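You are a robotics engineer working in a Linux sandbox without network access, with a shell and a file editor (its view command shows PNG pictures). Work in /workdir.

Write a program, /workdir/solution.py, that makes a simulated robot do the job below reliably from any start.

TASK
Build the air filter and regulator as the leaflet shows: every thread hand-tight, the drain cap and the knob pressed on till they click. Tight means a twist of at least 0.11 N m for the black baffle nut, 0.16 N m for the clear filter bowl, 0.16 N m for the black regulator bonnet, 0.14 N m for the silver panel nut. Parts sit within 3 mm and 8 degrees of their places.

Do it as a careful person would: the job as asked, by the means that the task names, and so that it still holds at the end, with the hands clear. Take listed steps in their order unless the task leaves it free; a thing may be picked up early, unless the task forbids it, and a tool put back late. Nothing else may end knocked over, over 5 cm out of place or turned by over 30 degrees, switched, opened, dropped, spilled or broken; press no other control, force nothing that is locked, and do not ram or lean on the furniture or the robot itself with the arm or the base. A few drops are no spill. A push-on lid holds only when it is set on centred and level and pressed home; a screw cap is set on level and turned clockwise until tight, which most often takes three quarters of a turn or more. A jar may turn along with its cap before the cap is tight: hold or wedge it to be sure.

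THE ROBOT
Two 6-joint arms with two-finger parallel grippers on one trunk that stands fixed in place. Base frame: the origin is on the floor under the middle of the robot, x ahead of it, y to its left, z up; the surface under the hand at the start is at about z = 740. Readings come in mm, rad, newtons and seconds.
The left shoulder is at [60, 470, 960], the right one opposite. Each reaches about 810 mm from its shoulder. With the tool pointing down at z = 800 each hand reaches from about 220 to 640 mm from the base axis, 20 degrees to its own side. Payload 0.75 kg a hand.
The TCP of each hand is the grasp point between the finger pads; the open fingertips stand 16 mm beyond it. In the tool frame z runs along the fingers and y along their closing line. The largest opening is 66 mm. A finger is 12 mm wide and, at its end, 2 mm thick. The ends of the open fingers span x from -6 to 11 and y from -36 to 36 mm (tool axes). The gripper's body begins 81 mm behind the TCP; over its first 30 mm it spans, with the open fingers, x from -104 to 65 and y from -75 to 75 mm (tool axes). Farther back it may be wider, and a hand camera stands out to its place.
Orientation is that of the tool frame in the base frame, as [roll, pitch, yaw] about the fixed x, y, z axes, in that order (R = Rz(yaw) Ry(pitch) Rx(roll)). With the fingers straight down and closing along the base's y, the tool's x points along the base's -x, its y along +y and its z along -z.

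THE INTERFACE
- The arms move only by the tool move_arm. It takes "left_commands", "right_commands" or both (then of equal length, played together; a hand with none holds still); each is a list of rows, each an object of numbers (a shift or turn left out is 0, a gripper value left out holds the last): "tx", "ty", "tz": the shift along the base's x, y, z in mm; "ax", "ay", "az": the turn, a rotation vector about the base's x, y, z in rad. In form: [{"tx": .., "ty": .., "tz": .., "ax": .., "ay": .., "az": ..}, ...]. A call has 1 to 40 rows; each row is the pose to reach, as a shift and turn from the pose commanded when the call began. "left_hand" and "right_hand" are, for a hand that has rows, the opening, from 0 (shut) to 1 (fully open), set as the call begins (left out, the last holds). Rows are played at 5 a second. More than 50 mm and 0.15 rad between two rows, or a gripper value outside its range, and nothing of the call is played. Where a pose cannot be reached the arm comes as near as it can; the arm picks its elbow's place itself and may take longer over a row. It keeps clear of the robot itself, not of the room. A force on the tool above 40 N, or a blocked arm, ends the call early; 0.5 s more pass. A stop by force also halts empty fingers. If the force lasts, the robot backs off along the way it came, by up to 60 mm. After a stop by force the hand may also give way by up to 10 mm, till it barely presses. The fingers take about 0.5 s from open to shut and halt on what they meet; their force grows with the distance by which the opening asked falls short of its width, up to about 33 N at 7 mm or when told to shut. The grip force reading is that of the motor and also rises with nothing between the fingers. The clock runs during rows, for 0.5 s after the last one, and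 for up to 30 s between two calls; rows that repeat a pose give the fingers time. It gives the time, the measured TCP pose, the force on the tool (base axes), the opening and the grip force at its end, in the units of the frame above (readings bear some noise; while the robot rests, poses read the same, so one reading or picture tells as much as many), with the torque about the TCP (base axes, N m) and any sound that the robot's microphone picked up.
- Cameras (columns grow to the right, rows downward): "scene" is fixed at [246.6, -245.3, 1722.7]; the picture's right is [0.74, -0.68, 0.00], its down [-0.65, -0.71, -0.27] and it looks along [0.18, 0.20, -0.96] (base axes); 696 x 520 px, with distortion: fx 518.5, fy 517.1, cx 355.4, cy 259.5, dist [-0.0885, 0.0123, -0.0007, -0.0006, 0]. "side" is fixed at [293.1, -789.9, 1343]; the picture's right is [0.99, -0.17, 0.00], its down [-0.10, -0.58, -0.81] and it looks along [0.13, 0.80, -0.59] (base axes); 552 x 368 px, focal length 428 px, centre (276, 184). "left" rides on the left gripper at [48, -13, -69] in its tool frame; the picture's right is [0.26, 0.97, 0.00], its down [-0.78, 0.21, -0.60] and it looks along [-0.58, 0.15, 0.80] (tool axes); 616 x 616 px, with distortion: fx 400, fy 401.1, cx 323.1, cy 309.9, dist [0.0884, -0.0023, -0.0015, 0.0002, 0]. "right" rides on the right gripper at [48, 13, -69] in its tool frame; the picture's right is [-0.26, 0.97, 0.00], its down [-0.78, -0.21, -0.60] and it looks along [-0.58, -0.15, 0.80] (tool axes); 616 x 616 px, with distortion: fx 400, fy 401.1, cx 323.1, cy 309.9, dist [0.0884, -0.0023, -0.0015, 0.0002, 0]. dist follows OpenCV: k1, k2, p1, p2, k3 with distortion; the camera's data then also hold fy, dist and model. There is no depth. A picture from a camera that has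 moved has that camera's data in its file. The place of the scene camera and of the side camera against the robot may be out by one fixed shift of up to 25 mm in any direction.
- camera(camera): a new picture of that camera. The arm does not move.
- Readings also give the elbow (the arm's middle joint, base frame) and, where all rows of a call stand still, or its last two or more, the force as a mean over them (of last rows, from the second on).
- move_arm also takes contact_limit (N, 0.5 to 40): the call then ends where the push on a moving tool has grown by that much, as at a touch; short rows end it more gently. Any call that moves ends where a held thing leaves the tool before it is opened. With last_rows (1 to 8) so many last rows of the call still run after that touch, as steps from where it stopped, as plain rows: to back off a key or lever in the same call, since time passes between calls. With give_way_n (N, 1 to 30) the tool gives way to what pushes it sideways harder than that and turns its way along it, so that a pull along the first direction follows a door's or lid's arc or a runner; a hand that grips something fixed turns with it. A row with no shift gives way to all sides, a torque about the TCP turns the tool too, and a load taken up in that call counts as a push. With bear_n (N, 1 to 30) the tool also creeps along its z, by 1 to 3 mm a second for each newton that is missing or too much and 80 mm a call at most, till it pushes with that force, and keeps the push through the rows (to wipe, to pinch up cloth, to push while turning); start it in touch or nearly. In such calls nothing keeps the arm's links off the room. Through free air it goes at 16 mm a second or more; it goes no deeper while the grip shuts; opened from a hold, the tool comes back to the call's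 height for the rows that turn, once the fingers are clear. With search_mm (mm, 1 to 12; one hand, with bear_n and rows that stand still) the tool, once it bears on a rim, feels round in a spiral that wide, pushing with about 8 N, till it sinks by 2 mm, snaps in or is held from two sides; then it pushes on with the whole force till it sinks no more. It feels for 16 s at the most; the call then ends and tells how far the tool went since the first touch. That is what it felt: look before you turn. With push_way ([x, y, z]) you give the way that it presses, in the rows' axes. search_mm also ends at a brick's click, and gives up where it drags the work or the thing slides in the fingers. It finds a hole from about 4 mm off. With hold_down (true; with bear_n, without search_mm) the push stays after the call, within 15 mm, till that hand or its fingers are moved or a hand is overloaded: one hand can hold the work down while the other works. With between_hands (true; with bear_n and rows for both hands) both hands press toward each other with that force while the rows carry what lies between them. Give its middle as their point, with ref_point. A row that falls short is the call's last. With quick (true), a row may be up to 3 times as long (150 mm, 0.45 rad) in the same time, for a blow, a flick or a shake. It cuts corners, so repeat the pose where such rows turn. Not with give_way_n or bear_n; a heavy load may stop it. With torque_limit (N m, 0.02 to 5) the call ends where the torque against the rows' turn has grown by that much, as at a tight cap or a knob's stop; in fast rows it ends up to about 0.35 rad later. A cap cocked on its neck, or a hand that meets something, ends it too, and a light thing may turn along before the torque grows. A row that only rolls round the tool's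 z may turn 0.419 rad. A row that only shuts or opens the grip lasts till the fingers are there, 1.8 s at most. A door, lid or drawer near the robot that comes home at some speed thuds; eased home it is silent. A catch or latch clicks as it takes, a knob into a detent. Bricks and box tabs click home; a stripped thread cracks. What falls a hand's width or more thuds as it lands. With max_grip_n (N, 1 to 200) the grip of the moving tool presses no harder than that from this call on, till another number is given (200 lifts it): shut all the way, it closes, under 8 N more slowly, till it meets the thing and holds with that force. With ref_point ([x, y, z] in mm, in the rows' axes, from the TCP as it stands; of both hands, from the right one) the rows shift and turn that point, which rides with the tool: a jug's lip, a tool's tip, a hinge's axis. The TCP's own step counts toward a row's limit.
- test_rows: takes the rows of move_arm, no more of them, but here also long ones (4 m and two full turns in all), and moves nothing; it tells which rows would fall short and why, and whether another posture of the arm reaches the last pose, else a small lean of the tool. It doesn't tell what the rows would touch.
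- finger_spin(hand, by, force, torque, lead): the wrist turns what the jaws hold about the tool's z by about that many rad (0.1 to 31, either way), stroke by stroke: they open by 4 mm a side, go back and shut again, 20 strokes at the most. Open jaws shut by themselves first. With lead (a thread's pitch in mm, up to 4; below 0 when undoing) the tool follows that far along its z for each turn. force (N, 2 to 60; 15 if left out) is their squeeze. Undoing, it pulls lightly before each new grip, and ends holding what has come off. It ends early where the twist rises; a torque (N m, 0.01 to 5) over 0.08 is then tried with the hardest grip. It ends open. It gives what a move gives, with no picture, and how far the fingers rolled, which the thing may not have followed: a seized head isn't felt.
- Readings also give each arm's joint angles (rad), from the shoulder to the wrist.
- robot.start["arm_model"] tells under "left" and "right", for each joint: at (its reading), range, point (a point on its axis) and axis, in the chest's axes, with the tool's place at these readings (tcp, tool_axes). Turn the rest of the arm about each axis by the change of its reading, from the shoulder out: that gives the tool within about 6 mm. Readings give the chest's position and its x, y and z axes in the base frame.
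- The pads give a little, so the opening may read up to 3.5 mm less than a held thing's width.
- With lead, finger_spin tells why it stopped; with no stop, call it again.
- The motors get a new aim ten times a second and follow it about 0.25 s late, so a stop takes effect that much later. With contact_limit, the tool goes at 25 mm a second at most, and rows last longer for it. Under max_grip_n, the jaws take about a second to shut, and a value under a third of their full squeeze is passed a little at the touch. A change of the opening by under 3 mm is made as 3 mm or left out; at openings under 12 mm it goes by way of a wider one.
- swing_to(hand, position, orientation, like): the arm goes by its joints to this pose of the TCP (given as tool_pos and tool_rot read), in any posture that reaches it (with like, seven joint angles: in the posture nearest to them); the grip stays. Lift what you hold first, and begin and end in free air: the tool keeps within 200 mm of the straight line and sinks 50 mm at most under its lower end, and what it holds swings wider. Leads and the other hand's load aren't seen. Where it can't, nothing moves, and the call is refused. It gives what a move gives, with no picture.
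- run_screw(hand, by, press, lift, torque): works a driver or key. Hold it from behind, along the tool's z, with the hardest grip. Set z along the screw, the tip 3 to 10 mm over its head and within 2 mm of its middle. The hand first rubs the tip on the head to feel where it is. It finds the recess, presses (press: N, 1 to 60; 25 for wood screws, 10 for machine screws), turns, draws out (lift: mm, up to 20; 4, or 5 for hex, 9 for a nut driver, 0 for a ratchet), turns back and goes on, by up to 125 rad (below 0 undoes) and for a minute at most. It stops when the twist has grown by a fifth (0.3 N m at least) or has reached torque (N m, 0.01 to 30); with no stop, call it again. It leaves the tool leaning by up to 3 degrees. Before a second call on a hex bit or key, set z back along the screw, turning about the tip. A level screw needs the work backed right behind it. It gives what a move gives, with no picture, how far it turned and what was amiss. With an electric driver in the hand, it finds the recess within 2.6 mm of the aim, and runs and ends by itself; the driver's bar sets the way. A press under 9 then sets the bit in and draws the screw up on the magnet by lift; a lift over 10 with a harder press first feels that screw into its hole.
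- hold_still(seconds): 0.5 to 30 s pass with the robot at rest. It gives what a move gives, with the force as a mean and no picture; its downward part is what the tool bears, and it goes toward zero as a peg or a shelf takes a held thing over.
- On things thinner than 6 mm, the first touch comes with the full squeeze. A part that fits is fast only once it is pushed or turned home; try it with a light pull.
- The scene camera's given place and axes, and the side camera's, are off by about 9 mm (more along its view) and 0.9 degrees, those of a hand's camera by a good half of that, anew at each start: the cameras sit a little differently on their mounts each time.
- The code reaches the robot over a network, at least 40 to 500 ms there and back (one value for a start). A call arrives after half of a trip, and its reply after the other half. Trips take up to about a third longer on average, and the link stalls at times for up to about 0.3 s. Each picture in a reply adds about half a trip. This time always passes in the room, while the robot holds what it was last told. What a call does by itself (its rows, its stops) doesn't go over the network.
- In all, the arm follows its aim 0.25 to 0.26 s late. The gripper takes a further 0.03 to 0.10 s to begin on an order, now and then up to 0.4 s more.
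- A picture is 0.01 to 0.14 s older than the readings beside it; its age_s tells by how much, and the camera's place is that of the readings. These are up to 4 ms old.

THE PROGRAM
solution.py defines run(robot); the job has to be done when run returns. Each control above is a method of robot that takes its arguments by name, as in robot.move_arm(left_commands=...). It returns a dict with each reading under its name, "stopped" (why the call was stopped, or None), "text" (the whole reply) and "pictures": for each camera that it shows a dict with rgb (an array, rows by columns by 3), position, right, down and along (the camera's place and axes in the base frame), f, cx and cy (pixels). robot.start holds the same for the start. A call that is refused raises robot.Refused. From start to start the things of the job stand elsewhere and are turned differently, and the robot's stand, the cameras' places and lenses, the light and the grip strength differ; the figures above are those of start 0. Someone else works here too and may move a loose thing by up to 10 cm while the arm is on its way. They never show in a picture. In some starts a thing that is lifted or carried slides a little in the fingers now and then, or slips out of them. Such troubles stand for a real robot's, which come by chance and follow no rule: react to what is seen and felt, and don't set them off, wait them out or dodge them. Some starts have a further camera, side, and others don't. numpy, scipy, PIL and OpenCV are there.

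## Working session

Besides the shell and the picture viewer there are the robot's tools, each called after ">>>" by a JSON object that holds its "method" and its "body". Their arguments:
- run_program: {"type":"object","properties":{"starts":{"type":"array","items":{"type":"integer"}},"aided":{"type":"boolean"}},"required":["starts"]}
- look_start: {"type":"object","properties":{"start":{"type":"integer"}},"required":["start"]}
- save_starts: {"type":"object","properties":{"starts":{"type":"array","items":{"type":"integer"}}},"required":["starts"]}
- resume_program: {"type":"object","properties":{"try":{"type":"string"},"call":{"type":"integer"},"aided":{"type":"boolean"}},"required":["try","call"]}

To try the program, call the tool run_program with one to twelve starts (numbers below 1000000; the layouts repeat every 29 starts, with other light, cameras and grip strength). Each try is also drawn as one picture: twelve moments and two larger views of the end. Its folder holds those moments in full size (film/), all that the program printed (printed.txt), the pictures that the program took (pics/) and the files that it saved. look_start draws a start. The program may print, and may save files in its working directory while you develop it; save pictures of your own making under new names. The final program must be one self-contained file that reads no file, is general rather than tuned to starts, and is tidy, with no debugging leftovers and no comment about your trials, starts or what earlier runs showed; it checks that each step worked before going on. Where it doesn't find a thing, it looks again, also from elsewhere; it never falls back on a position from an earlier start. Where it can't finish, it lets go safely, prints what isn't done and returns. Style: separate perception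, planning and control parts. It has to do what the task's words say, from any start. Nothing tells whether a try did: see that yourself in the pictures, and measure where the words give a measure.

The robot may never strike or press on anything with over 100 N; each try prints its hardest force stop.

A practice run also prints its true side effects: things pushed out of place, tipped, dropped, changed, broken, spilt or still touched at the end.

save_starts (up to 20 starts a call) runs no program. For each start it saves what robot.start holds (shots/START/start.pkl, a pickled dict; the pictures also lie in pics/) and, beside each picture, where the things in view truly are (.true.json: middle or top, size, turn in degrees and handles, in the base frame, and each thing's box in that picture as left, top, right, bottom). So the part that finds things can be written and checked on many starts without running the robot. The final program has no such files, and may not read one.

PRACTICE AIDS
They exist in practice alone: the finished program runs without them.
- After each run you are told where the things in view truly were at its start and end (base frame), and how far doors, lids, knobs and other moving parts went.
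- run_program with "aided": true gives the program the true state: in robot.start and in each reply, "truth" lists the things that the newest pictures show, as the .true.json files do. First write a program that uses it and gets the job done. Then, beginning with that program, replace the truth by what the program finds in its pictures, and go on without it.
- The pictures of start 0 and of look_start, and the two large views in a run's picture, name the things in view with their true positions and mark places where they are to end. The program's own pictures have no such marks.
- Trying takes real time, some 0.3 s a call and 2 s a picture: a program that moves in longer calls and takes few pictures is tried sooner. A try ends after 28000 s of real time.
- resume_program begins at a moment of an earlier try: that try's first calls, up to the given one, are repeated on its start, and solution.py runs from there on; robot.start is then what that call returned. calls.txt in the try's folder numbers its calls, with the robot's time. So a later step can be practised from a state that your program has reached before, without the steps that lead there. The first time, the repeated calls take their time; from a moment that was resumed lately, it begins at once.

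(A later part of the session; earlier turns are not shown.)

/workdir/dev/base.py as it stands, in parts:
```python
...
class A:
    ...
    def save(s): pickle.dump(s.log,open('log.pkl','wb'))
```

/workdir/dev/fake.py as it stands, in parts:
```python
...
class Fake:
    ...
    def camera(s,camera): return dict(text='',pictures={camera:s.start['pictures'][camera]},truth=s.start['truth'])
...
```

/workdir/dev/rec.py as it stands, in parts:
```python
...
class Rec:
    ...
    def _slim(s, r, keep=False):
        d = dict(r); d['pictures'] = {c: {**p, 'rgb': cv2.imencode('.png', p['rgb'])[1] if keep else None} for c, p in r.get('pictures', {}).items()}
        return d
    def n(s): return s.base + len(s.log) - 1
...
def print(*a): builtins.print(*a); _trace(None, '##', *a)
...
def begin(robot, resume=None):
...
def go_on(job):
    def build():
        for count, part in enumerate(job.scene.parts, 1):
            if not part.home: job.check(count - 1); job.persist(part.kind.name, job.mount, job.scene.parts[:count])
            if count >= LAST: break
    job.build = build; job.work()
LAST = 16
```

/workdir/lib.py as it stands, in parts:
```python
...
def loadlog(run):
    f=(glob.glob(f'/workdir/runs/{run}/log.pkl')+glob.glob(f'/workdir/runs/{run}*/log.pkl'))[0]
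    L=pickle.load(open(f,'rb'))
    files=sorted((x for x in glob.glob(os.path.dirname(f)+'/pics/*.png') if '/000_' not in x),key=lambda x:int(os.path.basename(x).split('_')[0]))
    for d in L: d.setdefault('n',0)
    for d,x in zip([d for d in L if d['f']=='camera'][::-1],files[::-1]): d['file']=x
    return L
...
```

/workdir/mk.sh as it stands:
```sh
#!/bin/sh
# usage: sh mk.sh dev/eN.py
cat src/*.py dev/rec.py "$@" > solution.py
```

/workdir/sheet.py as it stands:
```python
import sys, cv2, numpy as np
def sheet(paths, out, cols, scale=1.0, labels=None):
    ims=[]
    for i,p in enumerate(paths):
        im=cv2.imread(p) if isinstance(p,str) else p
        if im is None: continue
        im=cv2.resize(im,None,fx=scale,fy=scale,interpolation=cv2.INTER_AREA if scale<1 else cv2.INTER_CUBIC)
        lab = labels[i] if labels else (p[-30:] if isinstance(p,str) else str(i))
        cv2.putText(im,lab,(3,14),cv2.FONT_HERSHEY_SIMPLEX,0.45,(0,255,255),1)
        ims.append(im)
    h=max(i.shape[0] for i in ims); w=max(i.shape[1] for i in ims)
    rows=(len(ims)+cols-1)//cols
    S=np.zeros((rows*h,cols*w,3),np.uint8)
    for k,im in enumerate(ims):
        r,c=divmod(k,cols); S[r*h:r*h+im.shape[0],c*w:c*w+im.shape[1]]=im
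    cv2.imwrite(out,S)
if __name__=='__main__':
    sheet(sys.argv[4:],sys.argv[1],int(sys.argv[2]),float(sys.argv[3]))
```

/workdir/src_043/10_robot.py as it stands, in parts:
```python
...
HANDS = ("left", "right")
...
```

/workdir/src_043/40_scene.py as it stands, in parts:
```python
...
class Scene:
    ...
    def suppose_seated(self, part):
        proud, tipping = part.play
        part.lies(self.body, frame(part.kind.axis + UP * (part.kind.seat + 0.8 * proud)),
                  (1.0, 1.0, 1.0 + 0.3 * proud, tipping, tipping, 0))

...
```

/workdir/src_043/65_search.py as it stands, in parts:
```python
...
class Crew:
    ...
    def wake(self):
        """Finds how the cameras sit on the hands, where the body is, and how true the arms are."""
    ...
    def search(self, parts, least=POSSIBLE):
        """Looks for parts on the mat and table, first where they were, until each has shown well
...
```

View /workdir/v/a92.png

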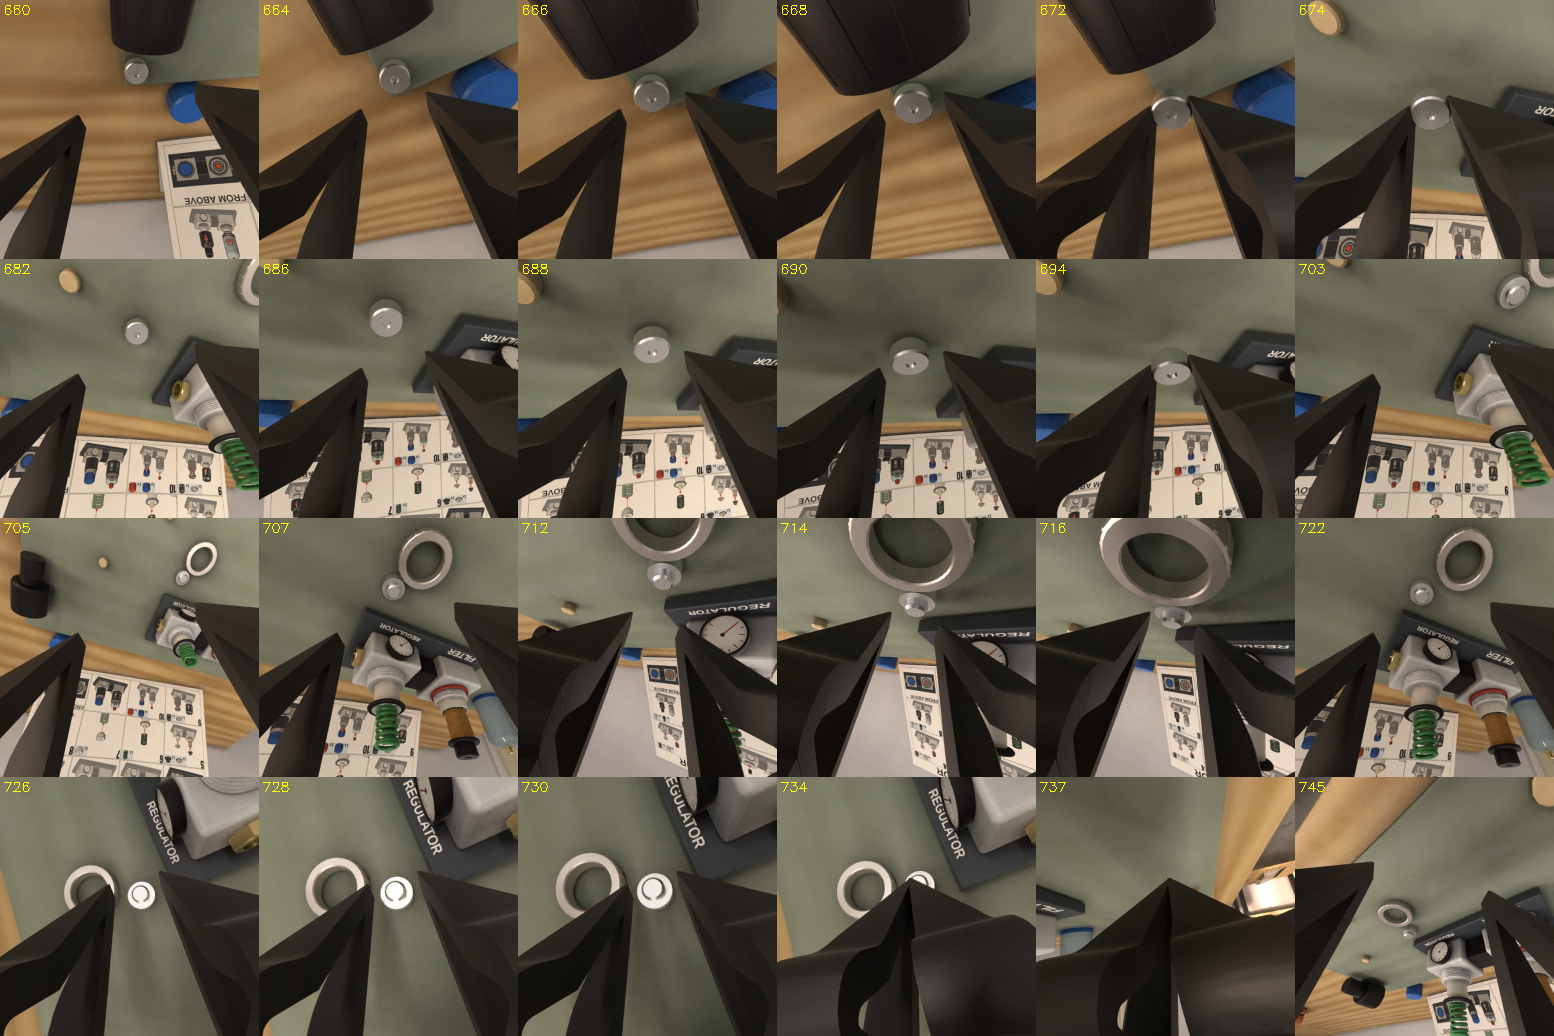

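View /workdir/v/b92.png

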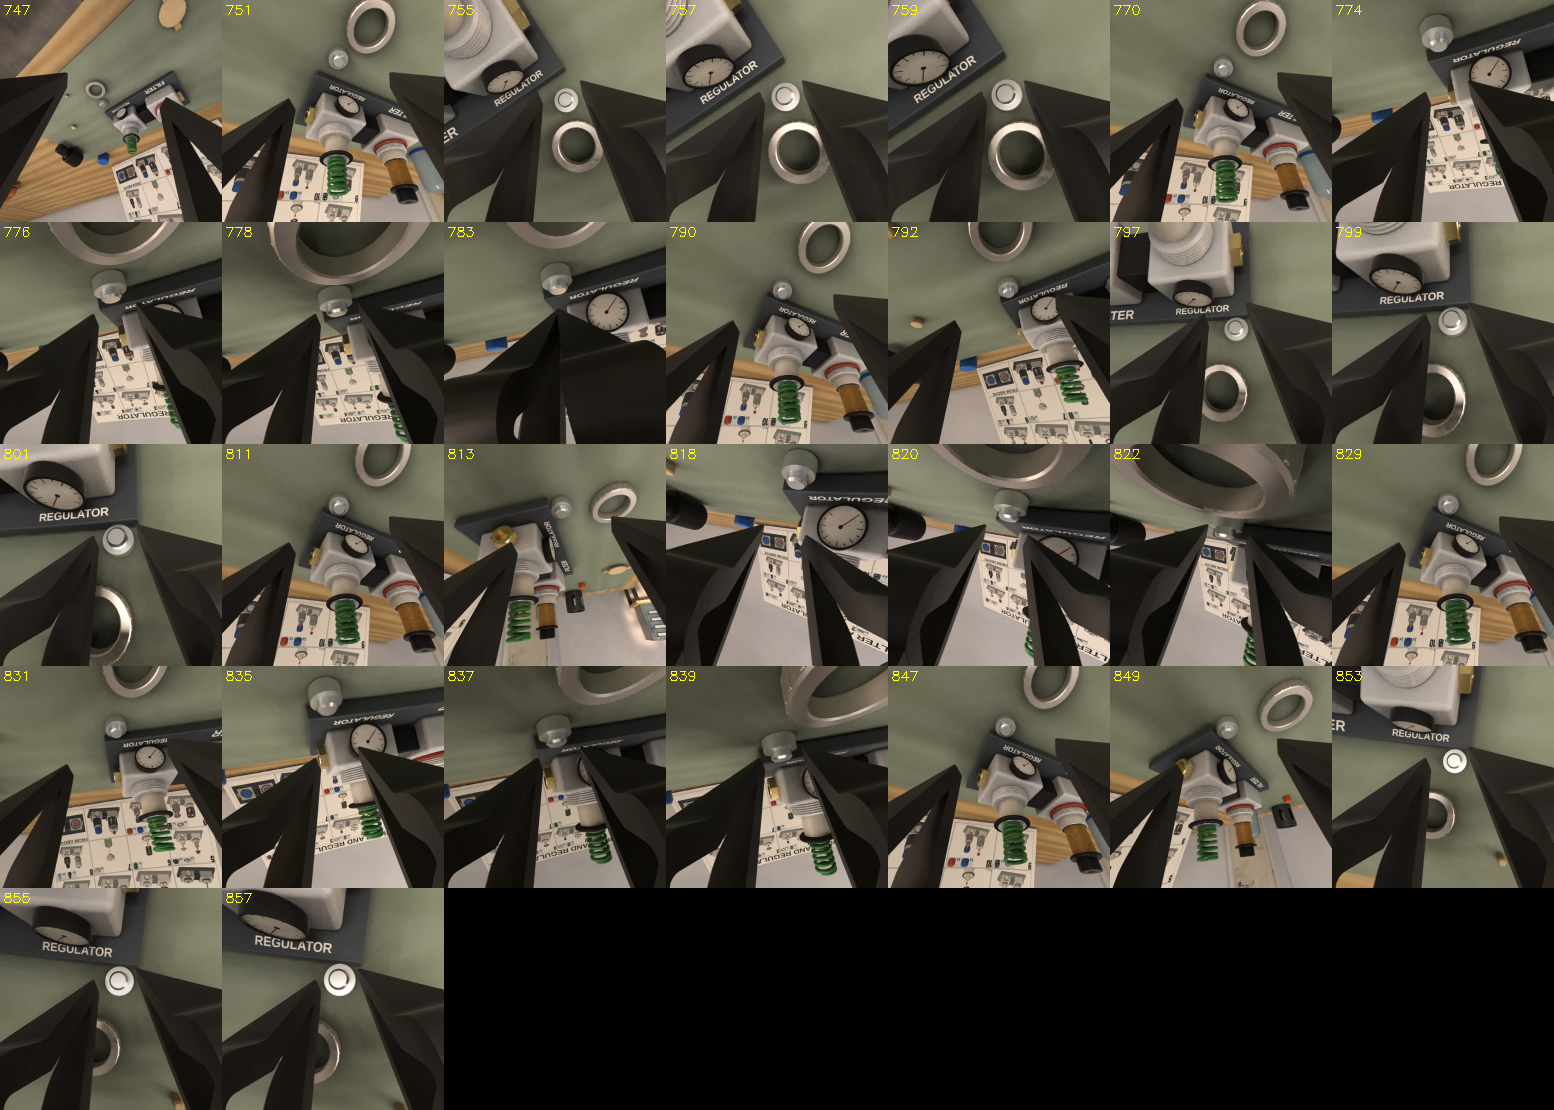

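```bash
cd /workdir && sed -n 140,378p src/50_planning.py; grep -h "Setback" runs/039*/printed.txt runs/040*/printed.txt runs/041*/printed.txt runs/042*/printed.txt | grep -v injected | sed 's/stopped in row [0-9]*//' | cut -c1-90 | sort | uniq -c | sort -rn | head -30
```

```text
    def grasp(self, index):
        hand, hold, tilt = index
        spin, nod, cant = self.manners[self.costs[index].argmin()]
        return Grasp(HANDS[hand], self.holds[hold], TILTS[tilt] + nod, spin, cant)


def access_where_it_lies(scene, obstacles, part, pose):
    """In plain ways if they are easy, else in all ways, and if need be with a snug hold."""
    holds = part.kind.holds
    snug = [replace(hold, depth=1, room=5, dislike=hold.dislike + 1.5, berth=0) for hold in holds]
    tried = []
    for options in ((holds, PLAIN_MANNERS), (holds, ALL_MANNERS), (snug, ALL_MANNERS)):
        tried.append(Access(scene, obstacles, pose, *options, shunned=part.missed))
        if tried[-1].best.min() < 3.5:
            break
    return min(tried, key=lambda access: access.best.min())


def either_way(part):
    """A part's pose, and the reverse one too if it lies and is the same at both ends."""
    return [part.pose] + [part.pose @ part.kind.reversal] * int(part.kind.reversible and part.pose[2, 2] < 0.7)


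class Carry:
    """The best way to take a part from one pose and leave it in another."""

    EFFORT = 1.5

    def __init__(self, source, goal, to_seat=False):
        costs = source.best + goal.best
        index = np.unravel_index(costs.argmin(), costs.shape)
        self.cost, self.to_seat = costs[index] + self.EFFORT, to_seat
        self.source, self.take, self.goal, self.leave = source, source.grasp(index), goal, goal.grasp(index)


def free_places(scene, obstacles, kind, rotations, count):
    """Poses in which a part, turned in one of these ways, could rest at roomy spots of the mat."""
    grid = np.array(list(product(np.arange(-160, 50, 12), np.arange(-270, 310, 12), [0])))
    grid = apply(scene.mat.pose, grid[((grid > MAT.low + kind.reach) & (grid < MAT.high - kind.reach))[:, :2].all(1)])
    standing = obstacles.columns[obstacles.columns[:, 6] > MAT_TOP + 2]
    room = beside(standing, grid).min(1)
    for _ in range(count):
        spot = grid[room.argmax()].copy()
        room[np.linalg.norm(grid - spot, axis=1) < 70] = 0
        for rotation in rotations:
            pose = Rest(kind, rotation, MAT_TOP, ()).along(spot, -UP)
            if beside(standing, apply(pose, kind.shape.rings)).min() > 10:
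                yield pose


def on_its_side(kind):
    return about_z(np.arange(8) * np.pi / 4) @ about_y(min(kind.rests, key=lambda tilt: abs(tilt - np.pi / 2)))


def best_carry(scene, kind, sources, obstacles, to_seat):
    """The next carry on a part's way to its seat: there at once, or to stand or lie on the mat."""
    access, least = partial(Access, scene, obstacles, holds=kind.holds), min(source.best.min() for source in sources)
    if np.isinf(least):
        return None
    seat = access(scene.seat_of(kind, kind.seat + kind.proud), lift=kind.entry - kind.seat + 15, tilts=(-0.3, 0.9))
    totals = {carry: carry.cost for carry in (Carry(source, seat, to_seat) for source in sources if to_seat)}
    stands = []
    for rotations, count, enough in (([np.eye(3)], 5, 5), (on_its_side(kind), 3, 7.5)):
        if min(totals.values(), default=np.inf) < least + enough:
            break
        places = [access(pose) for pose in free_places(scene, obstacles, kind, rotations, count)]
        for source, place in product(sources, places):
            onward = [Carry(place, stand).cost + Carry(stand, seat).cost for stand in stands]
            carry = Carry(source, place)
            totals[carry] = carry.cost + min(Carry(place, seat).cost, place.best.min() + 14, *onward)
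        stands = places
    return min((carry for carry in totals if np.isfinite(carry.cost)), key=totals.get, default=None)


def plan_carry(scene, part, to_seat=True):
    obstacles = Obstacles(scene, [part])
    sources = [access_where_it_lies(scene, obstacles, part, pose) for pose in either_way(part)]
    return best_carry(scene, part.kind, sources, obstacles, to_seat)


def plan_clearing(scene, part):
    """A carry that takes a part from where the growing assembly would come to bar it, if it lies there."""
    before = scene.parts[:scene.parts.index(part)]
    now, then = Obstacles(scene, [part]), Obstacles(scene, [part, *before], before)
    later = min(Access(scene, then, pose, part.kind.holds).best.min() for pose in either_way(part))
    if later < 3.5:
        return None
    sources = [access_where_it_lies(scene, now, part, pose) for pose in either_way(part)]
    if min(source.best.min() for source in sources) > later - 0.5:
        return None
    return best_carry(scene, part.kind, sources, Obstacles(scene, [part], before), to_seat=False)


def hindrances(scene, part, carry):
    """The loose parts round one that is hard to take, nearest first, if it would be much easier without them."""
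    cost = carry.source.best.min() if carry else np.inf
    gaps = {other: np.linalg.norm(other.middle - part.middle) - other.kind.reach - part.kind.reach
            for other in scene.parts if other is not part and other.known and not other.on}
    near = sorted((other for other in gaps if gaps[other] < 80), key=gaps.get)
    if cost < 10 or not near:
        return []
    alone = access_where_it_lies(scene, Obstacles(scene, [part, *near]), part, part.pose)
    return near if alone.best.min() < cost - 5 else []


def plan_putting_down(scene, part, grasp):
    """How and where a part that is held with this grasp can be left on the mat, if it can be upright."""
    obstacles = Obstacles(scene, [part])
    index = HANDS.index(grasp.hand), 0, np.abs(TILTS - grasp.tilt).argmin()
    for rotations in ([np.eye(3)], on_its_side(part.kind), [about_y(np.pi)]):
        for pose in free_places(scene, obstacles, part.kind, rotations, 5):
            place = Access(scene, obstacles, pose, [grasp.hold], tilts=(grasp.tilt - 0.1, grasp.tilt + 0.1))
            if place.best[index] < 6 + grasp.hold.dislike:
                return place.grasp(index), pose
    raise Setback("there is no room to put it down")


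def plan_stroke(scene, part):
    """The grasps, in clockwise order, of the widest easy stroke that turns a part on its thread."""
    kind = part.kind
    holds = [Hold(hold.height - hold.depth, hold.width, 0, across=2) for hold in kind.holds if not hold.aside]
    access = Access(scene, Obstacles(scene, [part]), scene.seat_of(kind), holds, lift=12, tilts=(-0.01, 0.9))
    worths = 4.5 - np.minimum(access.costs, 100)
    runs = [sum(np.roll(worths, back, -1) for back in range(count)) for count in range(4, 15)]
    extra, hand, hold, tilt, first = np.unravel_index(np.argmax(runs), np.shape(runs))
    if np.max(runs) < -50:
        raise Setback("there is no room to turn it")
    return [Grasp(HANDS[hand], holds[hold], TILTS[tilt], spin)
            for spin in SPINS[first] - np.arange(0, SPINS[extra + 3] + 0.02, 0.12)]


def plan_push(scene, part):
    """The grasp that presses a part down. Where it leans, a finger comes down on its higher side."""
    access = Access(scene, Obstacles(scene, [part]), scene.seat_of(part.kind), [part.kind.push],
                    lift=25, tilts=(0.15, 0.7))
    if np.isinf(access.best.min()):
        raise Setback("there is no room to press it")
    access.costs += 60 * (about_z(SPINS)[:, :, 0] @ part.seen_from(scene.body)[:3, 2]) ** 2
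    return access.grasp(np.unravel_index(access.costs.argmin(), access.costs.shape)[:3])


def cruise_height(scene, held):
    """The height of the tool at which it, and what it holds, pass over everything."""
    top = max([scene.body.pose[2, 3] + STUD_TOP] + [
        column[-1] for part in scene.parts if (part.known or part.on) and part is not held
        for column in part.kind.shape.columns(part.pose)])
    return top + 45 + (0 if held is None else np.linalg.norm(held.seen_from(held.parent)[:3, 3]))


def flight(model, goal, height):
    """Joint angles that take a tool straight up to the height, across, and straight down to the goal."""
    def climb(tool):
        rise = max(height - tool[2, 3], 0)
        return shifted(tool, np.outer(np.linspace(0, rise, int(rise / 25) + 2), UP))

    up, down = climb(model.tool.pose), climb(goal)[::-1]
    ends = model.angles_for(np.array([up[-1], down[0]]))
    across = model.truly_at(np.linspace(*ends, int(np.abs(ends[1] - ends[0]).max() / 0.12) + 2))
    across[:, 2, 3] = np.maximum(across[:, 2, 3], np.linspace(*across[[0, -1], 2, 3], len(across)))
    poses = np.concatenate([up, across, down])
    moves = np.r_[False, np.abs(np.diff(poses, axis=0)).max((1, 2)) > 0.02]
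    return np.clip(model.angles_for(poses[moves] if moves.any() else poses[-1:]), *JOINT_RANGE)


def flight_is_clear(scene, hand, goal):
    """Whether an empty hand gets to a goal without coming near the other arm, or nearer than it is."""
    model, other = scene.hands[hand], scene.hands[OTHER[hand]]
    gap = arms_gap(hand, flight(model, goal, cruise_height(scene, None)), other.angles)
    return gap > min(ARMS_APART, arms_gap(hand, model.angles, other.angles)) - 5


def heading_to(hand, point):
    return np.arctan2(*(point - SHOULDER[hand])[1::-1])


def plan_view(scene, hand, point, distance, elevation, aside=0.0, other_tools=()):
    """A tool pose from which its camera sees a point past the fingers, as near to the wish as may be.
    It keeps clear of the other arm, as that is now and with its tool in each of the given poses."""
    model, other, obstacles = scene.hands[hand], scene.hands[OTHER[hand]], Obstacles(scene)
    other_path = [other.angles] + [other.angles_for(tool) for tool in other_tools]
    far, tilt, spin = np.array(list(product(distance * np.array([1, 1.1, 1.2, 1.4, 1.7]),
                                            np.radians(range(-25, 66, 5)), np.radians(range(-70, 71, 10))))).T
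    camera = model.camera.seen_from(model.tool)
    sight = camera[:3, :3] @ unit([0, -0.36, 1])
    tools = frame(point, tool_axes(heading_to(hand, point) + spin, tilt)) @ frame(-camera[:3, 3] - np.outer(far, sight))
    angles, steepness = model.angles_for(tools), np.arcsin(-(tools[:, :3, :3] @ sight)[:, 2])
    cost = 0.3 * strain(angles) + 8 * (steepness - elevation) ** 2 + 2 * (spin - aside) ** 2 + 3 * (far / distance - 1)
    order = np.argsort(cost)
    points, _ = gripper_skin(hand, round(FULL_OPENING))
    for index in order[np.isfinite(cost[order])]:
        if (obstacles.distance(apply(tools[index], points)).min() > 22
                and arms_gap(hand, angles[index], other_path) > ARMS_APART
                and flight_is_clear(scene, hand, tools[index])):
            return tools[index]
    raise Setback("no camera can be brought to look there")


def search_spots():
    """Places in the mat's frame that cover where a part may lie."""
    low, high = WORK_AREA.low + [20, 120, 0], WORK_AREA.high - [40, 20, 0]
    spots = np.array(list(product(*np.linspace(low[:2], high[:2], 21).T, [0])))
    return spots[beside(GROUND[2:3], spots)[:, 0] > 5]


def next_spot(spots, last):
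    """Where to look so as to see the most spots, above all those near where something last was."""
    def nearness(points, span):
        return np.exp(-(np.linalg.norm(spots[:, None] - points, axis=2) / span) ** 4)

    worth = 1 + (100 * nearness(np.array(last), 120).max(1) if last else 0.002 * (spots[:, 1] + 450))
    return spots[(worth @ nearness(spots, 150)).argmax()]


def parking(hand):
    return frame(SHOULDER[hand] + [230, 90 * SENSE[hand], 60], tool_axes(0.35 * SENSE[hand], 0.2))


def way_in(scene, kind, height):
    """A part's pose at some height: over what guides it at first, and on the true axis in the end."""
    goal, guide = scene.seat_of(kind, height), scene.guide_of(kind)
    if guide is None:
        return goal
    aside = (apply(guide.pose, UP * guide.kind.height) - goal[:3, 3]) * [1, 1, 0]
    return shifted(goal, aside * np.clip((height - kind.seat) / (kind.entry - kind.seat - 3), 0, 1))


def next_try(catches):
    """How far aside a part's way in most likely is, after it has caught at these offsets."""
    grid = np.array(list(product(np.linspace(-4, 4, 33), repeat=2)))
    odds = np.exp(-np.square(grid).sum(1) / 4)
    for catch in catches:
        odds *= 1 - 0.9 * np.exp(-np.square(grid - catch).sum(1) / 2.5)
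    return np.r_[grid[odds.argmax()], 0]


def aligned(tool, part, goal):
    """Where a tool must be for a part, which now has this pose with it, to stand at the goal."""
    tool = swung(tool, part[:3, 3], turn_between(part[:3, 2], goal[:3, 2]))
    return shifted(tool, goal[:3, 3] - part[:3, 3])
     11 Setback, black regulator bonnet: it is not where it was
     10 Setback, silver panel nut:  (right hand): the held thing left the tool; the commanded pose
      8 Setback, black diaphragm: there is no way to take it
      7 Setback, red bowl seal: it did not go home
      6 Setback, small valve spring: it is not where it was
      4 Setback, white valve seat: it is not where it was
      4 Setback, small valve spring: the arm fell short
      4 Setback, black regulator bonnet: it does not show between the fingers
      3 Setback, white valve seat: there is no way to take it
      2 Setback, steel spring button: the fingers did not get hold of it
      2 Setback, small valve spring: the fingers did not get hold of it
      2 Setback, silver panel nut: the fingers did not get hold of it
      2 Setback, black diaphragm:  (right hand): the held thing left the tool; the commanded pose 
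      1 Setback, white valve seat: an earlier part has shifted
      1 Setback, steel spring button: it is not where it was
      1 Setback, steel spring button: it does not show between the fingers
      1 Setback, steel spring button:  (right hand): the held thing left the tool; the commanded p
      1 Setback, red bowl seal:  (left hand): the held thing left the tool; the commanded pose is 
      1 Setback, green main spring: it is not where it was
      1 Setback, clear filter bowl: it is no longer on its thread
      1 Setback, clear filter bowl:  (left hand): the held thing left the tool; the commanded pose
      1 Setback, clear filter bowl:  (left hand): the force on the tool passed its limit at 40 N (
      1 Setback, bronze filter element: it is not where it was
      1 Setback, bronze filter element:  (left hand): the held thing left the tool; the commanded 
      1 Setback, brass poppet: there is no way to take it
      1 Setback, brass poppet: it is not where it was
      1 Setback, brass poppet: an earlier part has shifted
      1 Setback, black regulator bonnet:  (right hand): the held thing left the tool; the commande
      1 Setback, black diaphragm: the fingers did not get hold of it
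      1 Setback, black diaphragm: it does not show between the fingers
```

```bash
cd /workdir && cat > dev/e30.py <<'E'
RESUME=None
def afresh(job, done):
    r = job.robot
    pics = {h: r.camera(camera=h)['pictures'][h] for h in HANDS}
    r.start = {**r.start, 'pictures': pics}; r.first = r._slim(r.start, True)
    for p in job.scene.parts[:done]: p.on = p.home = True
    job.wake()
    for p in job.scene.parts[:done]: job.scene.suppose_seated(p)
    job.search(job.scene.parts[done:])
def go(job):
    global LAST; LAST = 10
    afresh(job, 9); go_on(job)
E
sed -n 1,200p src/30_belief.py | grep -n "start" ; cat lib.py | head -70; sh mk.sh dev/e30.py
```

```text
116:    def __init__(self, belief, hand, start):
117:        self.hand, self.read = hand, read_pose(start, hand)
124:        mount = inverse(self.read) @ Picture(start["pictures"][hand]).given_pose
127:        self.follow(start)
import glob as _g, json, pickle, glob, time, sys, os
for _f in sorted(_g.glob('/workdir/src/*.py')): exec(compile(open(_f).read(),_f,'exec'))
sys.path.insert(0,'/workdir')
from sheet import sheet
np.set_printoptions(suppress=True,linewidth=200,precision=2)
def truth(s):
    th={}
    for f in glob.glob(f'/workdir/shots/{s}/pics/*.true.json'):
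        for t in json.load(open(f))['things']: th[t['name']]=t
    return th
def start(s): return pickle.load(open(f'/workdir/shots/{s}/start.pkl','rb'))
def draw(pic,uv,k=1,col=(0,255,255),box=None,gamma=0.7,im=None):
    if box is None: box=(0,0,pic.rgb.shape[1],pic.rgb.shape[0])
    if im is None:
        a=np.pad(pic.rgb,((400,400),(400,400),(0,0)))[box[1]+400:box[3]+400,box[0]+400:box[2]+400,::-1]
        im=cv2.resize((255*(a/255.)**gamma).astype('u1'),None,fx=k,fy=k,interpolation=cv2.INTER_CUBIC)
    for u,v in np.asarray(uv).reshape(-1,2):
        if abs(u)<5000 and abs(v)<5000: cv2.circle(im,(int(round(((u-box[0]+.5)*k-.5)*16)),int(round(((v-box[1]+.5)*k-.5)*16))),10 if k<2 else 16,col,-1,cv2.LINE_AA,4)
    return im
def loadlog(run):
    f=(glob.glob(f'/workdir/runs/{run}/log.pkl')+glob.glob(f'/workdir/runs/{run}*/log.pkl'))[0]
    L=pickle.load(open(f,'rb'))
    files=sorted((x for x in glob.glob(os.path.dirname(f)+'/pics/*.png') if '/000_' not in x),key=lambda x:int(os.path.basename(x).split('_')[0]))
    for d in L: d.setdefault('n',0)
    for d,x in zip([d for d in L if d['f']=='camera'][::-1],files[::-1]): d['file']=x
    return L
def picof(d,cam=None):
    cam=cam or d['k']['camera']; p=dict(d['r']['pictures'][cam])
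    p['rgb']=cv2.imread(d['file'])[...,::-1].copy(); return Picture(p)
def wire(pic,T,corners,im,k=1,col=(0,255,255)):
    c=np.asarray(corners,float)
    for i in range(len(c)):
        for j in range(i):
            if (np.abs(c[i]-c[j])>1e-6).sum()==1:
                P=pic.project(apply(T,np.linspace(c[i],c[j],8)))
                cv2.polylines(im,[np.rint((P+.5)*k).astype(np.int32)],False,col,1,cv2.LINE_AA)
    return im
def box_corners(low, high): return np.array(list(product(*zip(low, high))), float)
def pointing(position, way):
    """The frame whose z points this way and whose y is level."""
    return frame(position, about_z(np.arctan2(way[1], way[0])) @ about_y(angle_between(way, UP)))
def truth_pose(t, kind):
    a, b = np.radians(t['yaw']), np.radians(t['tilt'])
    up = np.array([np.cos(a) * np.sin(b), np.sin(a) * np.sin(b), np.cos(b)])
    return pointing(np.array(t['centre']) - up * kind.height / 2, up)
def fitsheet(run,sel,k=1,half=None,cols=5,scale=1.,L=None,dots=True,acc=None,gamma=.7):
    """sel: call numbers (or filter); crops about the fitted parts"""
    L=L or loadlog(run); ims,lab=acc or ([],[]); last={}
    for d in L:
        if d['f']!='camera': continue
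        last[d['k']['camera']]=d; d['own']=[]
        for f in d['fits']:
            h=hand_of(f); last[h]['own'].append(f)
    for d in L:
        if d['f']!='camera' or not (sel(d) if callable(sel) else d['n'] in sel): continue
        h=d['k']['camera']; pic=picof(d); F=[f for f in d['own'] if f['name'] not in('body','mat')]; box=None
        if half and F: c=pic.project(F[-1]['pose'][:3,3] if not len(F[-1]['px']) else np.r_[0,0,1.]).astype(int) if not len(F[-1]['px']) else F[-1]['px'].mean(0).astype(int); box=(c[0]-half,c[1]-half,c[0]+half,c[1]+half)
        elif half: continue
        im=draw(pic,[],k,box=box,gamma=gamma)
        for f in d['own'] if dots else (): im=draw(pic,f['px'],k,(0,255,255) if f['name'] in('body','mat') else (0,0,255),box,im=im)
        ims.append(im); lab.append('%d%s '%(d['n'],h[0])+' '.join('%s %.2f/%.0f'%(f['name'].split()[-1][:4],f['support'] or 0,f['surprise'] or 0) for f in d['own'] if f['name']!='mat'))
    sheet(ims,'/workdir/v/a.png',cols,scale,lab)
def survey_views(s,run='012'):
    L=pickle.load(open('/workdir/runs/%s_start%d/log.pkl'%(run,s),'rb')); V=[]
    for d in L:
        if d['f']=='camera' and d['k']['camera']!='scene' and d.get('fits'):
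            h=d['k']['camera']; p=dict(d['r']['pictures'][h]); p['rgb']=cv2.imdecode(p['rgb'],-1); f=d['fits'][0]
            cam=f['body']@inverse(f['pose']); fix=cam@inverse(f['camera'])
            V.append(dict(n=d['n'],hand=h,pic=Picture(p),camera=cam,body=f['body'],support=f['support'],tools={k:((fix if k==h else np.eye(4))@t,o) for k,(t,o) in f['tools'].items()}))
    return V
```

```bash
cd /workdir && cat > dev/afresh.py <<'E'
# resume a clean run: begin afresh with the first DONE parts home
def run(robot):
    pics = {h: robot.camera(camera=h) for h in HANDS}
    class R:
        start = {**pics[HANDS[1]], 'pictures': {h: pics[h]['pictures'][h] for h in HANDS}}; Refused = robot.Refused
        def __getattr__(s, f): return getattr(robot, f)
    job = begin(R(), None); job.robot.base = BASE + 2; t0 = time.time()
    try:
        parts = job.scene.parts
        for p in parts[:DONE]: p.on = p.home = True; job.scene.suppose_seated(p)
        job.wake()
        job.search(parts[DONE:])
        go(job)
    except Setback as e: print('SETBACK', e)
    finally: job.robot.save(); print('calls', job.robot.n(), 'real %.0f' % (time.time() - t0))
E
cat > dev/e30.py <<'E'
BASE, DONE, LAST = 699, 9, 10
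go = go_on
E
grep -n "start\[" src/*.py; sh mk.sh dev/afresh.py dev/e30.py
```

```text
src/30_belief.py:124:        mount = inverse(self.read) @ Picture(start["pictures"][hand]).given_pose
src/65_search.py:44:            mounted = scene.sight_fingers(hand, Picture(self.robot.start["pictures"][hand]))
```

>>> {"method": "resume_program", "body": {"try": "043_start92", "call": 699, "aided": true}}

```text
start 92: the program crashed; ended at 1576 s after 2 calls; force stops 0; side effects: none; picture: runs/044_start92/film.png
truly, at the start (base frame, mm): red bowl seal middle [395.0, 120.0, 761.0], turned -90.0 degrees; white swirl vane middle [395.0, 200.0, 758.0], turned -90.0 degrees; bronze filter element middle [395.0, 275.0, 768.0], turned -90.0 degrees; black bowl guard middle [515.0, 275.0, 782.0], turned -90.0 degrees; small valve spring middle [335.0, -169.0, 751.0], turned 162.0 degrees; brass poppet middle [362.0, -112.0, 767.0], turned 38.0 degrees; white valve seat middle [395.0, -300.0, 763.0], turned -90.0 degrees; black diaphragm middle [458.0, -315.0, 759.0], turned 50.0 degrees; green main spring middle [410.0, -250.0, 768.0], turned 81.0 degrees; steel spring button middle [624.0, -333.0, 759.0], turned 24.0 degrees; black baffle nut middle [490.0, 120.0, 759.0], turned -90.0 degrees; clear filter bowl middle [590.0, 190.0, 800.0], turned -90.0 degrees; orange drain cap middle [480.0, 195.0, 759.0], turned -90.0 degrees; black regulator bonnet middle [549.0, -316.0, 778.0], turned 175.0 degrees; silver panel nut middle [631.0, -18.0, 757.0], turned -81.0 degrees; blue adjusting knob middle [669.0, -275.0, 755.0], turned -179.0 degrees
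truly, at the end (base frame, mm): red bowl seal middle [540.0, 33.0, 804.0], turned -57.0 degrees; white swirl vane middle [539.0, 33.0, 822.0], turned -130.0 degrees; bronze filter element middle [540.0, 34.0, 844.0], turned -142.0 degrees; black bowl guard middle [515.0, 275.0, 782.0], turned -90.0 degrees; small valve spring middle [540.0, -62.0, 815.0], turned -172.0 degrees; brass poppet middle [540.0, -62.0, 832.0], turned 57.0 degrees; white valve seat middle [540.0, -62.0, 827.0], turned -120.0 degrees; black diaphragm middle [540.0, -63.0, 846.0], turned 100.0 degrees; green main spring middle [539.0, -62.0, 859.0], turned 51.0 degrees; steel spring button middle [457.0, -94.0, 759.0], turned 42.0 degrees; black baffle nut middle [540.0, 33.0, 867.0], turned -122.0 degrees; clear filter bowl middle [590.0, 190.0, 800.0], turned -90.0 degrees; orange drain cap middle [480.0, 195.0, 759.0], turned -90.0 degrees; black regulator bonnet middle [548.0, -321.0, 778.0], turned -98.0 degrees; silver panel nut middle [425.0, -80.0, 757.0], turned -126.0 degrees; blue adjusting knob middle [669.0, -275.0, 755.0], turned -179.0 degrees
Traceback (most recent call last):
  File "solution.py", line 2683, in run
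    job = begin(R(), None); job.robot.base = BASE + 2; t0 = time.time()
  File "solution.py", line 2641, in begin
    job = Job(robot); REC[:] = [robot, job]
  File "solution.py", line 2430, in __init__
    super().__init__(robot)
    ~~~~~~~~~~~~~~~~^^^^^^^
  File "solution.py", line 2075, in __init__
    self.robot, self.scene, self.sides = robot, Scene(robot.start), cycle((-0.9, 0.9, -0.5, 0.5, 1.2))
                                                ~~~~~^^^^^^^^^^^^^
  File "solution.py", line 986, in __init__
    self.hands = {hand: HandModel(self.belief, hand, start) for hand in HANDS}
                        ~~~~~~~~~^^^^^^^^^^^^^^^^^^^^^^^^^^
  File "solution.py", line 732, in __init__
    self.hand, self.read = hand, read_pose(start, hand)
                                 ~~~~~~~~~^^^^^^^^^^^^^
  File "solution.py", line 172, in read_pose
    rotation = Rotation.from_euler("xyz", reply[hand + "_tool_rot"]).as_matrix()
                                          ~~~~~^^^^^^^^^^^^^^^^^^^^
KeyError: 'left_tool_rot'
```

```bash
cd /workdir && sed -i "s/start = {\*\*pics\[HANDS\[1\]\], /start = {**robot.hold_still(seconds=0.5), /; s/BASE + 2/BASE + 3/" dev/afresh.py && sh mk.sh dev/afresh.py dev/e30.py; sed -n 105,155p src/30_belief.py
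```

```text
    """Where a hand and its camera truly are, given what the motors read."""

    STAND_SPREAD = (5, 5, 4, 0.006, 0.006, 0)
    JOINT_SPREADS = [(0, 0, 0, 0.002, 0.002, 0.035), (0, 0, 0, 0.003, 0.035, 0),
                     (0, 0.5, 1, 0.003, 0.035, 0.003), (0.5, 0.5, 1, 0.003, 0, 0.035),
                     (0, 0, 0, 0.003, 0.035, 0), (0, 0, 0, 0.003, 0, 0.035),
                     (3, 3, 3, 0.01, 0.01, 0)]
    DRIFT = np.repeat([0.5, 0.002], 3)
    JITTER = np.repeat([0.25, 0.001], 3)
    MOUNT_SPREAD = (3.5, 3.5, 6, 0.008, 0.008, 0.008)

    def __init__(self, belief, hand, start):
        self.hand, self.read = hand, read_pose(start, hand)
        self.chain = [Link(belief, None, None, self.STAND_SPREAD)]
        for spread in self.JOINT_SPREADS:
            self.chain.append(Link(belief, self.chain[-1], None, spread))
        self.drift = Link(belief, self.chain[-1], None, self.DRIFT)
        self.tool = Link(belief, self.drift, None, self.JITTER)
        self.pinch = Link(belief, self.tool)
        mount = inverse(self.read) @ Picture(start["pictures"][hand]).given_pose
        self.camera = Link(belief, self.tool, mount, self.MOUNT_SPREAD)
        self.mat_colour = np.full(3, 4.8)
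        self.follow(start)

    def steps(self, angles):
        shoulder, *rest = joint_steps(self.hand, angles)
        return [frame(SHOULDER[self.hand]), frame(rotation=shoulder[..., :3, :3]), *rest]

    def follow(self, reply):
        read = read_pose(reply, self.hand)
        moved = np.linalg.norm(difference(read, self.read) * np.repeat([1, 200], 3))
        if moved > 0:
            self.drift.fade(np.exp(-moved / 150), self.DRIFT)
            self.tool.fade(0.0, self.JITTER)
        self.read, self.angles = read, joints_for(self.hand, read)
        for link, step in zip(self.chain, self.steps(self.angles)):
            link.offset = step
        self.opening = float(reply[self.hand + "_grip_width"])
        self.tool.shapes = finger_shapes(round(self.opening, 1))

    def truly_at(self, angles):
        steps = [step @ link.correction for step, link in zip(self.steps(angles), self.chain)]
        return reduce(np.matmul, steps) @ self.drift.correction

    def angles_for(self, tool):
        """The joint readings at which the tool truly has this pose, or each of these."""
        read = tool @ inverse(self.truly_at(self.angles)) @ self.read
        for _ in range(4):
            angles = joints_for(self.hand, read)
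            read = tool_at(self.hand, angles) @ inverse(self.truly_at(angles)) @ tool
        return joints_for(self.hand, read)
```

>>> {"method": "resume_program", "body": {"try": "043_start92", "call": 699, "aided": true}}

```text
start 92: the program ran to its end; ended at 2219 s after 210 calls; force stops 0; side effects: none; picture: runs/045_start92/film.png
truly, at the start (base frame, mm): red bowl seal middle [395.0, 120.0, 761.0], turned -90.0 degrees; white swirl vane middle [395.0, 200.0, 758.0], turned -90.0 degrees; bronze filter element middle [395.0, 275.0, 768.0], turned -90.0 degrees; black bowl guard middle [515.0, 275.0, 782.0], turned -90.0 degrees; small valve spring middle [335.0, -169.0, 751.0], turned 162.0 degrees; brass poppet middle [362.0, -112.0, 767.0], turned 38.0 degrees; white valve seat middle [395.0, -300.0, 763.0], turned -90.0 degrees; black diaphragm middle [458.0, -315.0, 759.0], turned 50.0 degrees; green main spring middle [410.0, -250.0, 768.0], turned 81.0 degrees; steel spring button middle [624.0, -333.0, 759.0], turned 24.0 degrees; black baffle nut middle [490.0, 120.0, 759.0], turned -90.0 degrees; clear filter bowl middle [590.0, 190.0, 800.0], turned -90.0 degrees; orange drain cap middle [480.0, 195.0, 759.0], turned -90.0 degrees; black regulator bonnet middle [549.0, -316.0, 778.0], turned 175.0 degrees; silver panel nut middle [631.0, -18.0, 757.0], turned -81.0 degrees; blue adjusting knob middle [669.0, -275.0, 755.0], turned -179.0 degrees
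truly, at the end (base frame, mm): red bowl seal middle [540.0, 33.0, 804.0], turned -57.0 degrees; white swirl vane middle [540.0, 33.0, 822.0], turned -130.0 degrees; bronze filter element middle [540.0, 34.0, 844.0], turned -141.0 degrees; black bowl guard middle [515.0, 275.0, 782.0], turned -90.0 degrees; white valve seat middle [540.0, -62.0, 827.0], turned -120.0 degrees; black diaphragm middle [540.0, -62.0, 846.0], turned 100.0 degrees; green main spring middle [539.0, -62.0, 859.0], turned 51.0 degrees; steel spring button middle [480.0, -96.0, 759.0], turned 38.0 degrees; black baffle nut middle [540.0, 33.0, 867.0], turned -122.0 degrees; clear filter bowl middle [590.0, 190.0, 800.0], turned -90.0 degrees; orange drain cap middle [480.0, 195.0, 759.0], turned -90.0 degrees; black regulator bonnet middle [548.0, -321.0, 778.0], turned -98.0 degrees; silver panel nut middle [425.0, -80.0, 757.0], turned -126.0 degrees; blue adjusting knob middle [669.0, -275.0, 755.0], turned -179.0 degrees
Setback, steel spring button: it does not show between the fingers
Setback, steel spring button: the fingers did not get hold of it
Setback, steel spring button: the fingers did not get hold of it
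Setback, steel spring button: the fingers did not get hold of it
Setback, steel spring button: the fingers did not get hold of it
Setback, steel spring button: the fingers did not get hold of it
Setback, steel spring button: the fingers did not get hold of it
Setback, steel spring button: the fingers did not get hold of it
Stopped: gave up on: steel spring button
Not done: steel spring button, black regulator bonnet, clear filter bowl, silver panel nut, black bowl guard, blue adjusting knob, orange drain cap
calls 909 real 474
```

```bash
cd /workdir; cut -c1-170 runs/045_start92/trace.txt; python3 - <<'E'
exec(open('lib.py').read())
L=loadlog('045'); last=None
for d in L:
    for t in d['r'].get('truth',[]):
        if t['name']=='steel spring button':
            k=(t['centre'],t['yaw'],t['tilt'])
            if k!=last: print(d['n'],k)
            last=k
E
```

```text
728 found 
728 CHECK 9
731 found steel spring button 0.56 e7
731 carry steel spring button False 5.6 left h2/w14/r14 t-140 s180 c0 [-83.  -31.   13.1   0.    0. ]
740  miss left [-0.   0.8 -0.6 -0.1 -0.1  0.3]
741 pick left h2/w14/r14 t-140 s50 c0 15.1
743 ## Setback, steel spring button: it does not show between the fingers
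749 found steel spring button 0.55 e6
749 carry steel spring button False 5.5 right h2/w14/r14 t135 s0 c0 [-79.7 -34.9  13.    0.    0. ]
758  miss right [ 1.3 -1.   0.3 -0.1 -0.1  0. ]
759  miss right [ 0.5 -0.1 -0.5  0.   0.   0.1]
760 pick right h2/w14/r14 t135 s90 c0 0.0
760 ## Setback, steel spring button: the fingers did not get hold of it
766 found steel spring button 0.58 e4
766 carry steel spring button False 5.6 right h2/w14/r14 t140 s0 c0 [-78.3 -27.3  13.    0.    0. ]
775  miss right [ 0.7 -0.5 -1.4 -0.1  0.1  0.1]
776  miss right [-1.7 -2.5 -3.5 -0.4 -0.  -0.1]
777  miss right [-1.4 -1.9 -1.3 -0.1  0.3 -0.3]
778  miss right [ 1.   2.1  0.7  0.1 -0.2  0.2]
779  miss right [ 0.6  0.4 -1.3  0.5  0.2 -0.3]
780 pick right h2/w14/r14 t140 s210 c0 20.7
780 ## Setback, steel spring button: the fingers did not get hold of it
786 found steel spring button 0.54 e4
786 carry steel spring button False 5.9 left h2/w14/r14 t-130 s180 c0 [-78.3 -27.7  13.    0.    0. ]
795  miss left [-0.2 -1.4  0.7 -0.2 -0.2 -0.1]
796  miss left [-0.4 -1.9  1.5 -0.4 -0.   0.1]
797  miss left [-1.7 -0.  -2.1  0.1  0.1 -0. ]
798  miss left [-1.9 -0.7 -1.8 -0.1  0.3 -0.2]
799  miss left [-1.  -0.9 -1.  -0.  -0.3 -0.4]
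800 pick left h2/w14/r14 t-130 s20 c0 0.0
800 ## Setback, steel spring button: the fingers did not get hold of it
804 found steel spring button 0.57 e5
804 carry steel spring button False 5.7 right h2/w14/r14 t140 s0 c0 [-69.1 -32.7  13.1   0.    0. ]
814  miss right [ 0.1  1.6  2.   0.3 -0.3  0.2]
815  miss right [ 0.8  0.4  1.2 -0.1 -0.1  0. ]
816  miss right [ 0.1  0.1 -0.7 -0.2  0.1  0.2]
817 pick right h2/w14/r14 t140 s170 c0 5.0
817 ## Setback, steel spring button: the fingers did not get hold of it
826 found steel spring button 0.35 e5
826 carry steel spring button False 5.6 right h2/w14/r14 t-135 s180 c0 [-60.9 -30.8  13.    0.    0. ]
835  miss right [-0.1 -0.1  0.1  0.1  0.   0. ]
836 pick right h2/w14/r14 t-135 s350 c0 19.6
836 ## Setback, steel spring button: the fingers did not get hold of it
844 found steel spring button 0.52 e5
844 carry steel spring button False 6.5 right h2/w14/r14 t130 s0 c0 [-60.7 -30.4  13.    0.1   0. ]
853  miss right [ 0.1 -1.  -0.6  0.1 -0.2 -0.1]
854  miss right [-0.6 -0.  -0.7  0.   0.1 -0. ]
855 pick right h2/w14/r14 t130 s190 c0 20.7
855 ## Setback, steel spring button: the fingers did not get hold of it
863 found steel spring button 0.47 e5
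863 carry steel spring button False 7.3 right h2/w14/r14 t-140 s180 c0 [-60.7 -31.7  12.9   0.1   0. ]
872  miss right [-0.8 -0.4 -0.8 -0.3  0.3  0.1]
873  miss right [-0.4  0.6 -0.5 -0.1  0.2  0.2]
874 pick right h2/w14/r14 t-140 s20 c0 17.1
876 held 3 [14.8  0.3 17.9 -0.4 -0.3  0.3]
896 found steel spring button 0.47 e4
896 carry steel spring button False 7.2 right h2/w14/r14 t-140 s180 c0 [-60.7 -33.4  13.1   0.    0. ]
905  miss right [ 0.4 -0.8 -0.8  0.   0.3  0. ]
906  miss right [-0.  -0.  -0.5 -0.1  0.1 -0.1]
907 pick right h2/w14/r14 t-140 s20 c0 18.8
907 ## Setback, steel spring button: the fingers did not get hold of it
907 ## Stopped: gave up on: steel spring button
909 ## Not done: steel spring button, black regulator bonnet, clear filter bowl, silver panel nut, black bowl guard, blue adjusting knob, orange drain cap
909 ## calls 909 real 474
0 ([457.0, -94.0, 759.0], 42.0, 180)
741 ([459.0, -97.0, 759.0], 41.0, 180)
742 ([460.0, -98.0, 759.0], 40.0, 180)
760 ([462.0, -90.0, 759.0], 37.0, 180)
780 ([462.0, -91.0, 760.0], 42.0, 180)
781 ([462.0, -91.0, 759.0], 42.0, 180)
800 ([471.0, -96.0, 759.0], 40.0, 180)
817 ([479.0, -94.0, 759.0], 35.0, 180)
818 ([479.0, -94.0, 759.0], 38.0, 180)
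836 ([479.0, -93.0, 759.0], 38.0, 180)
855 ([479.0, -95.0, 759.0], 35.0, 180)
874 ([479.0, -95.0, 759.0], 36.0, 180)
875 ([480.0, -96.0, 759.0], 39.0, 180)
907 ([480.0, -96.0, 759.0], 38.0, 180)
```

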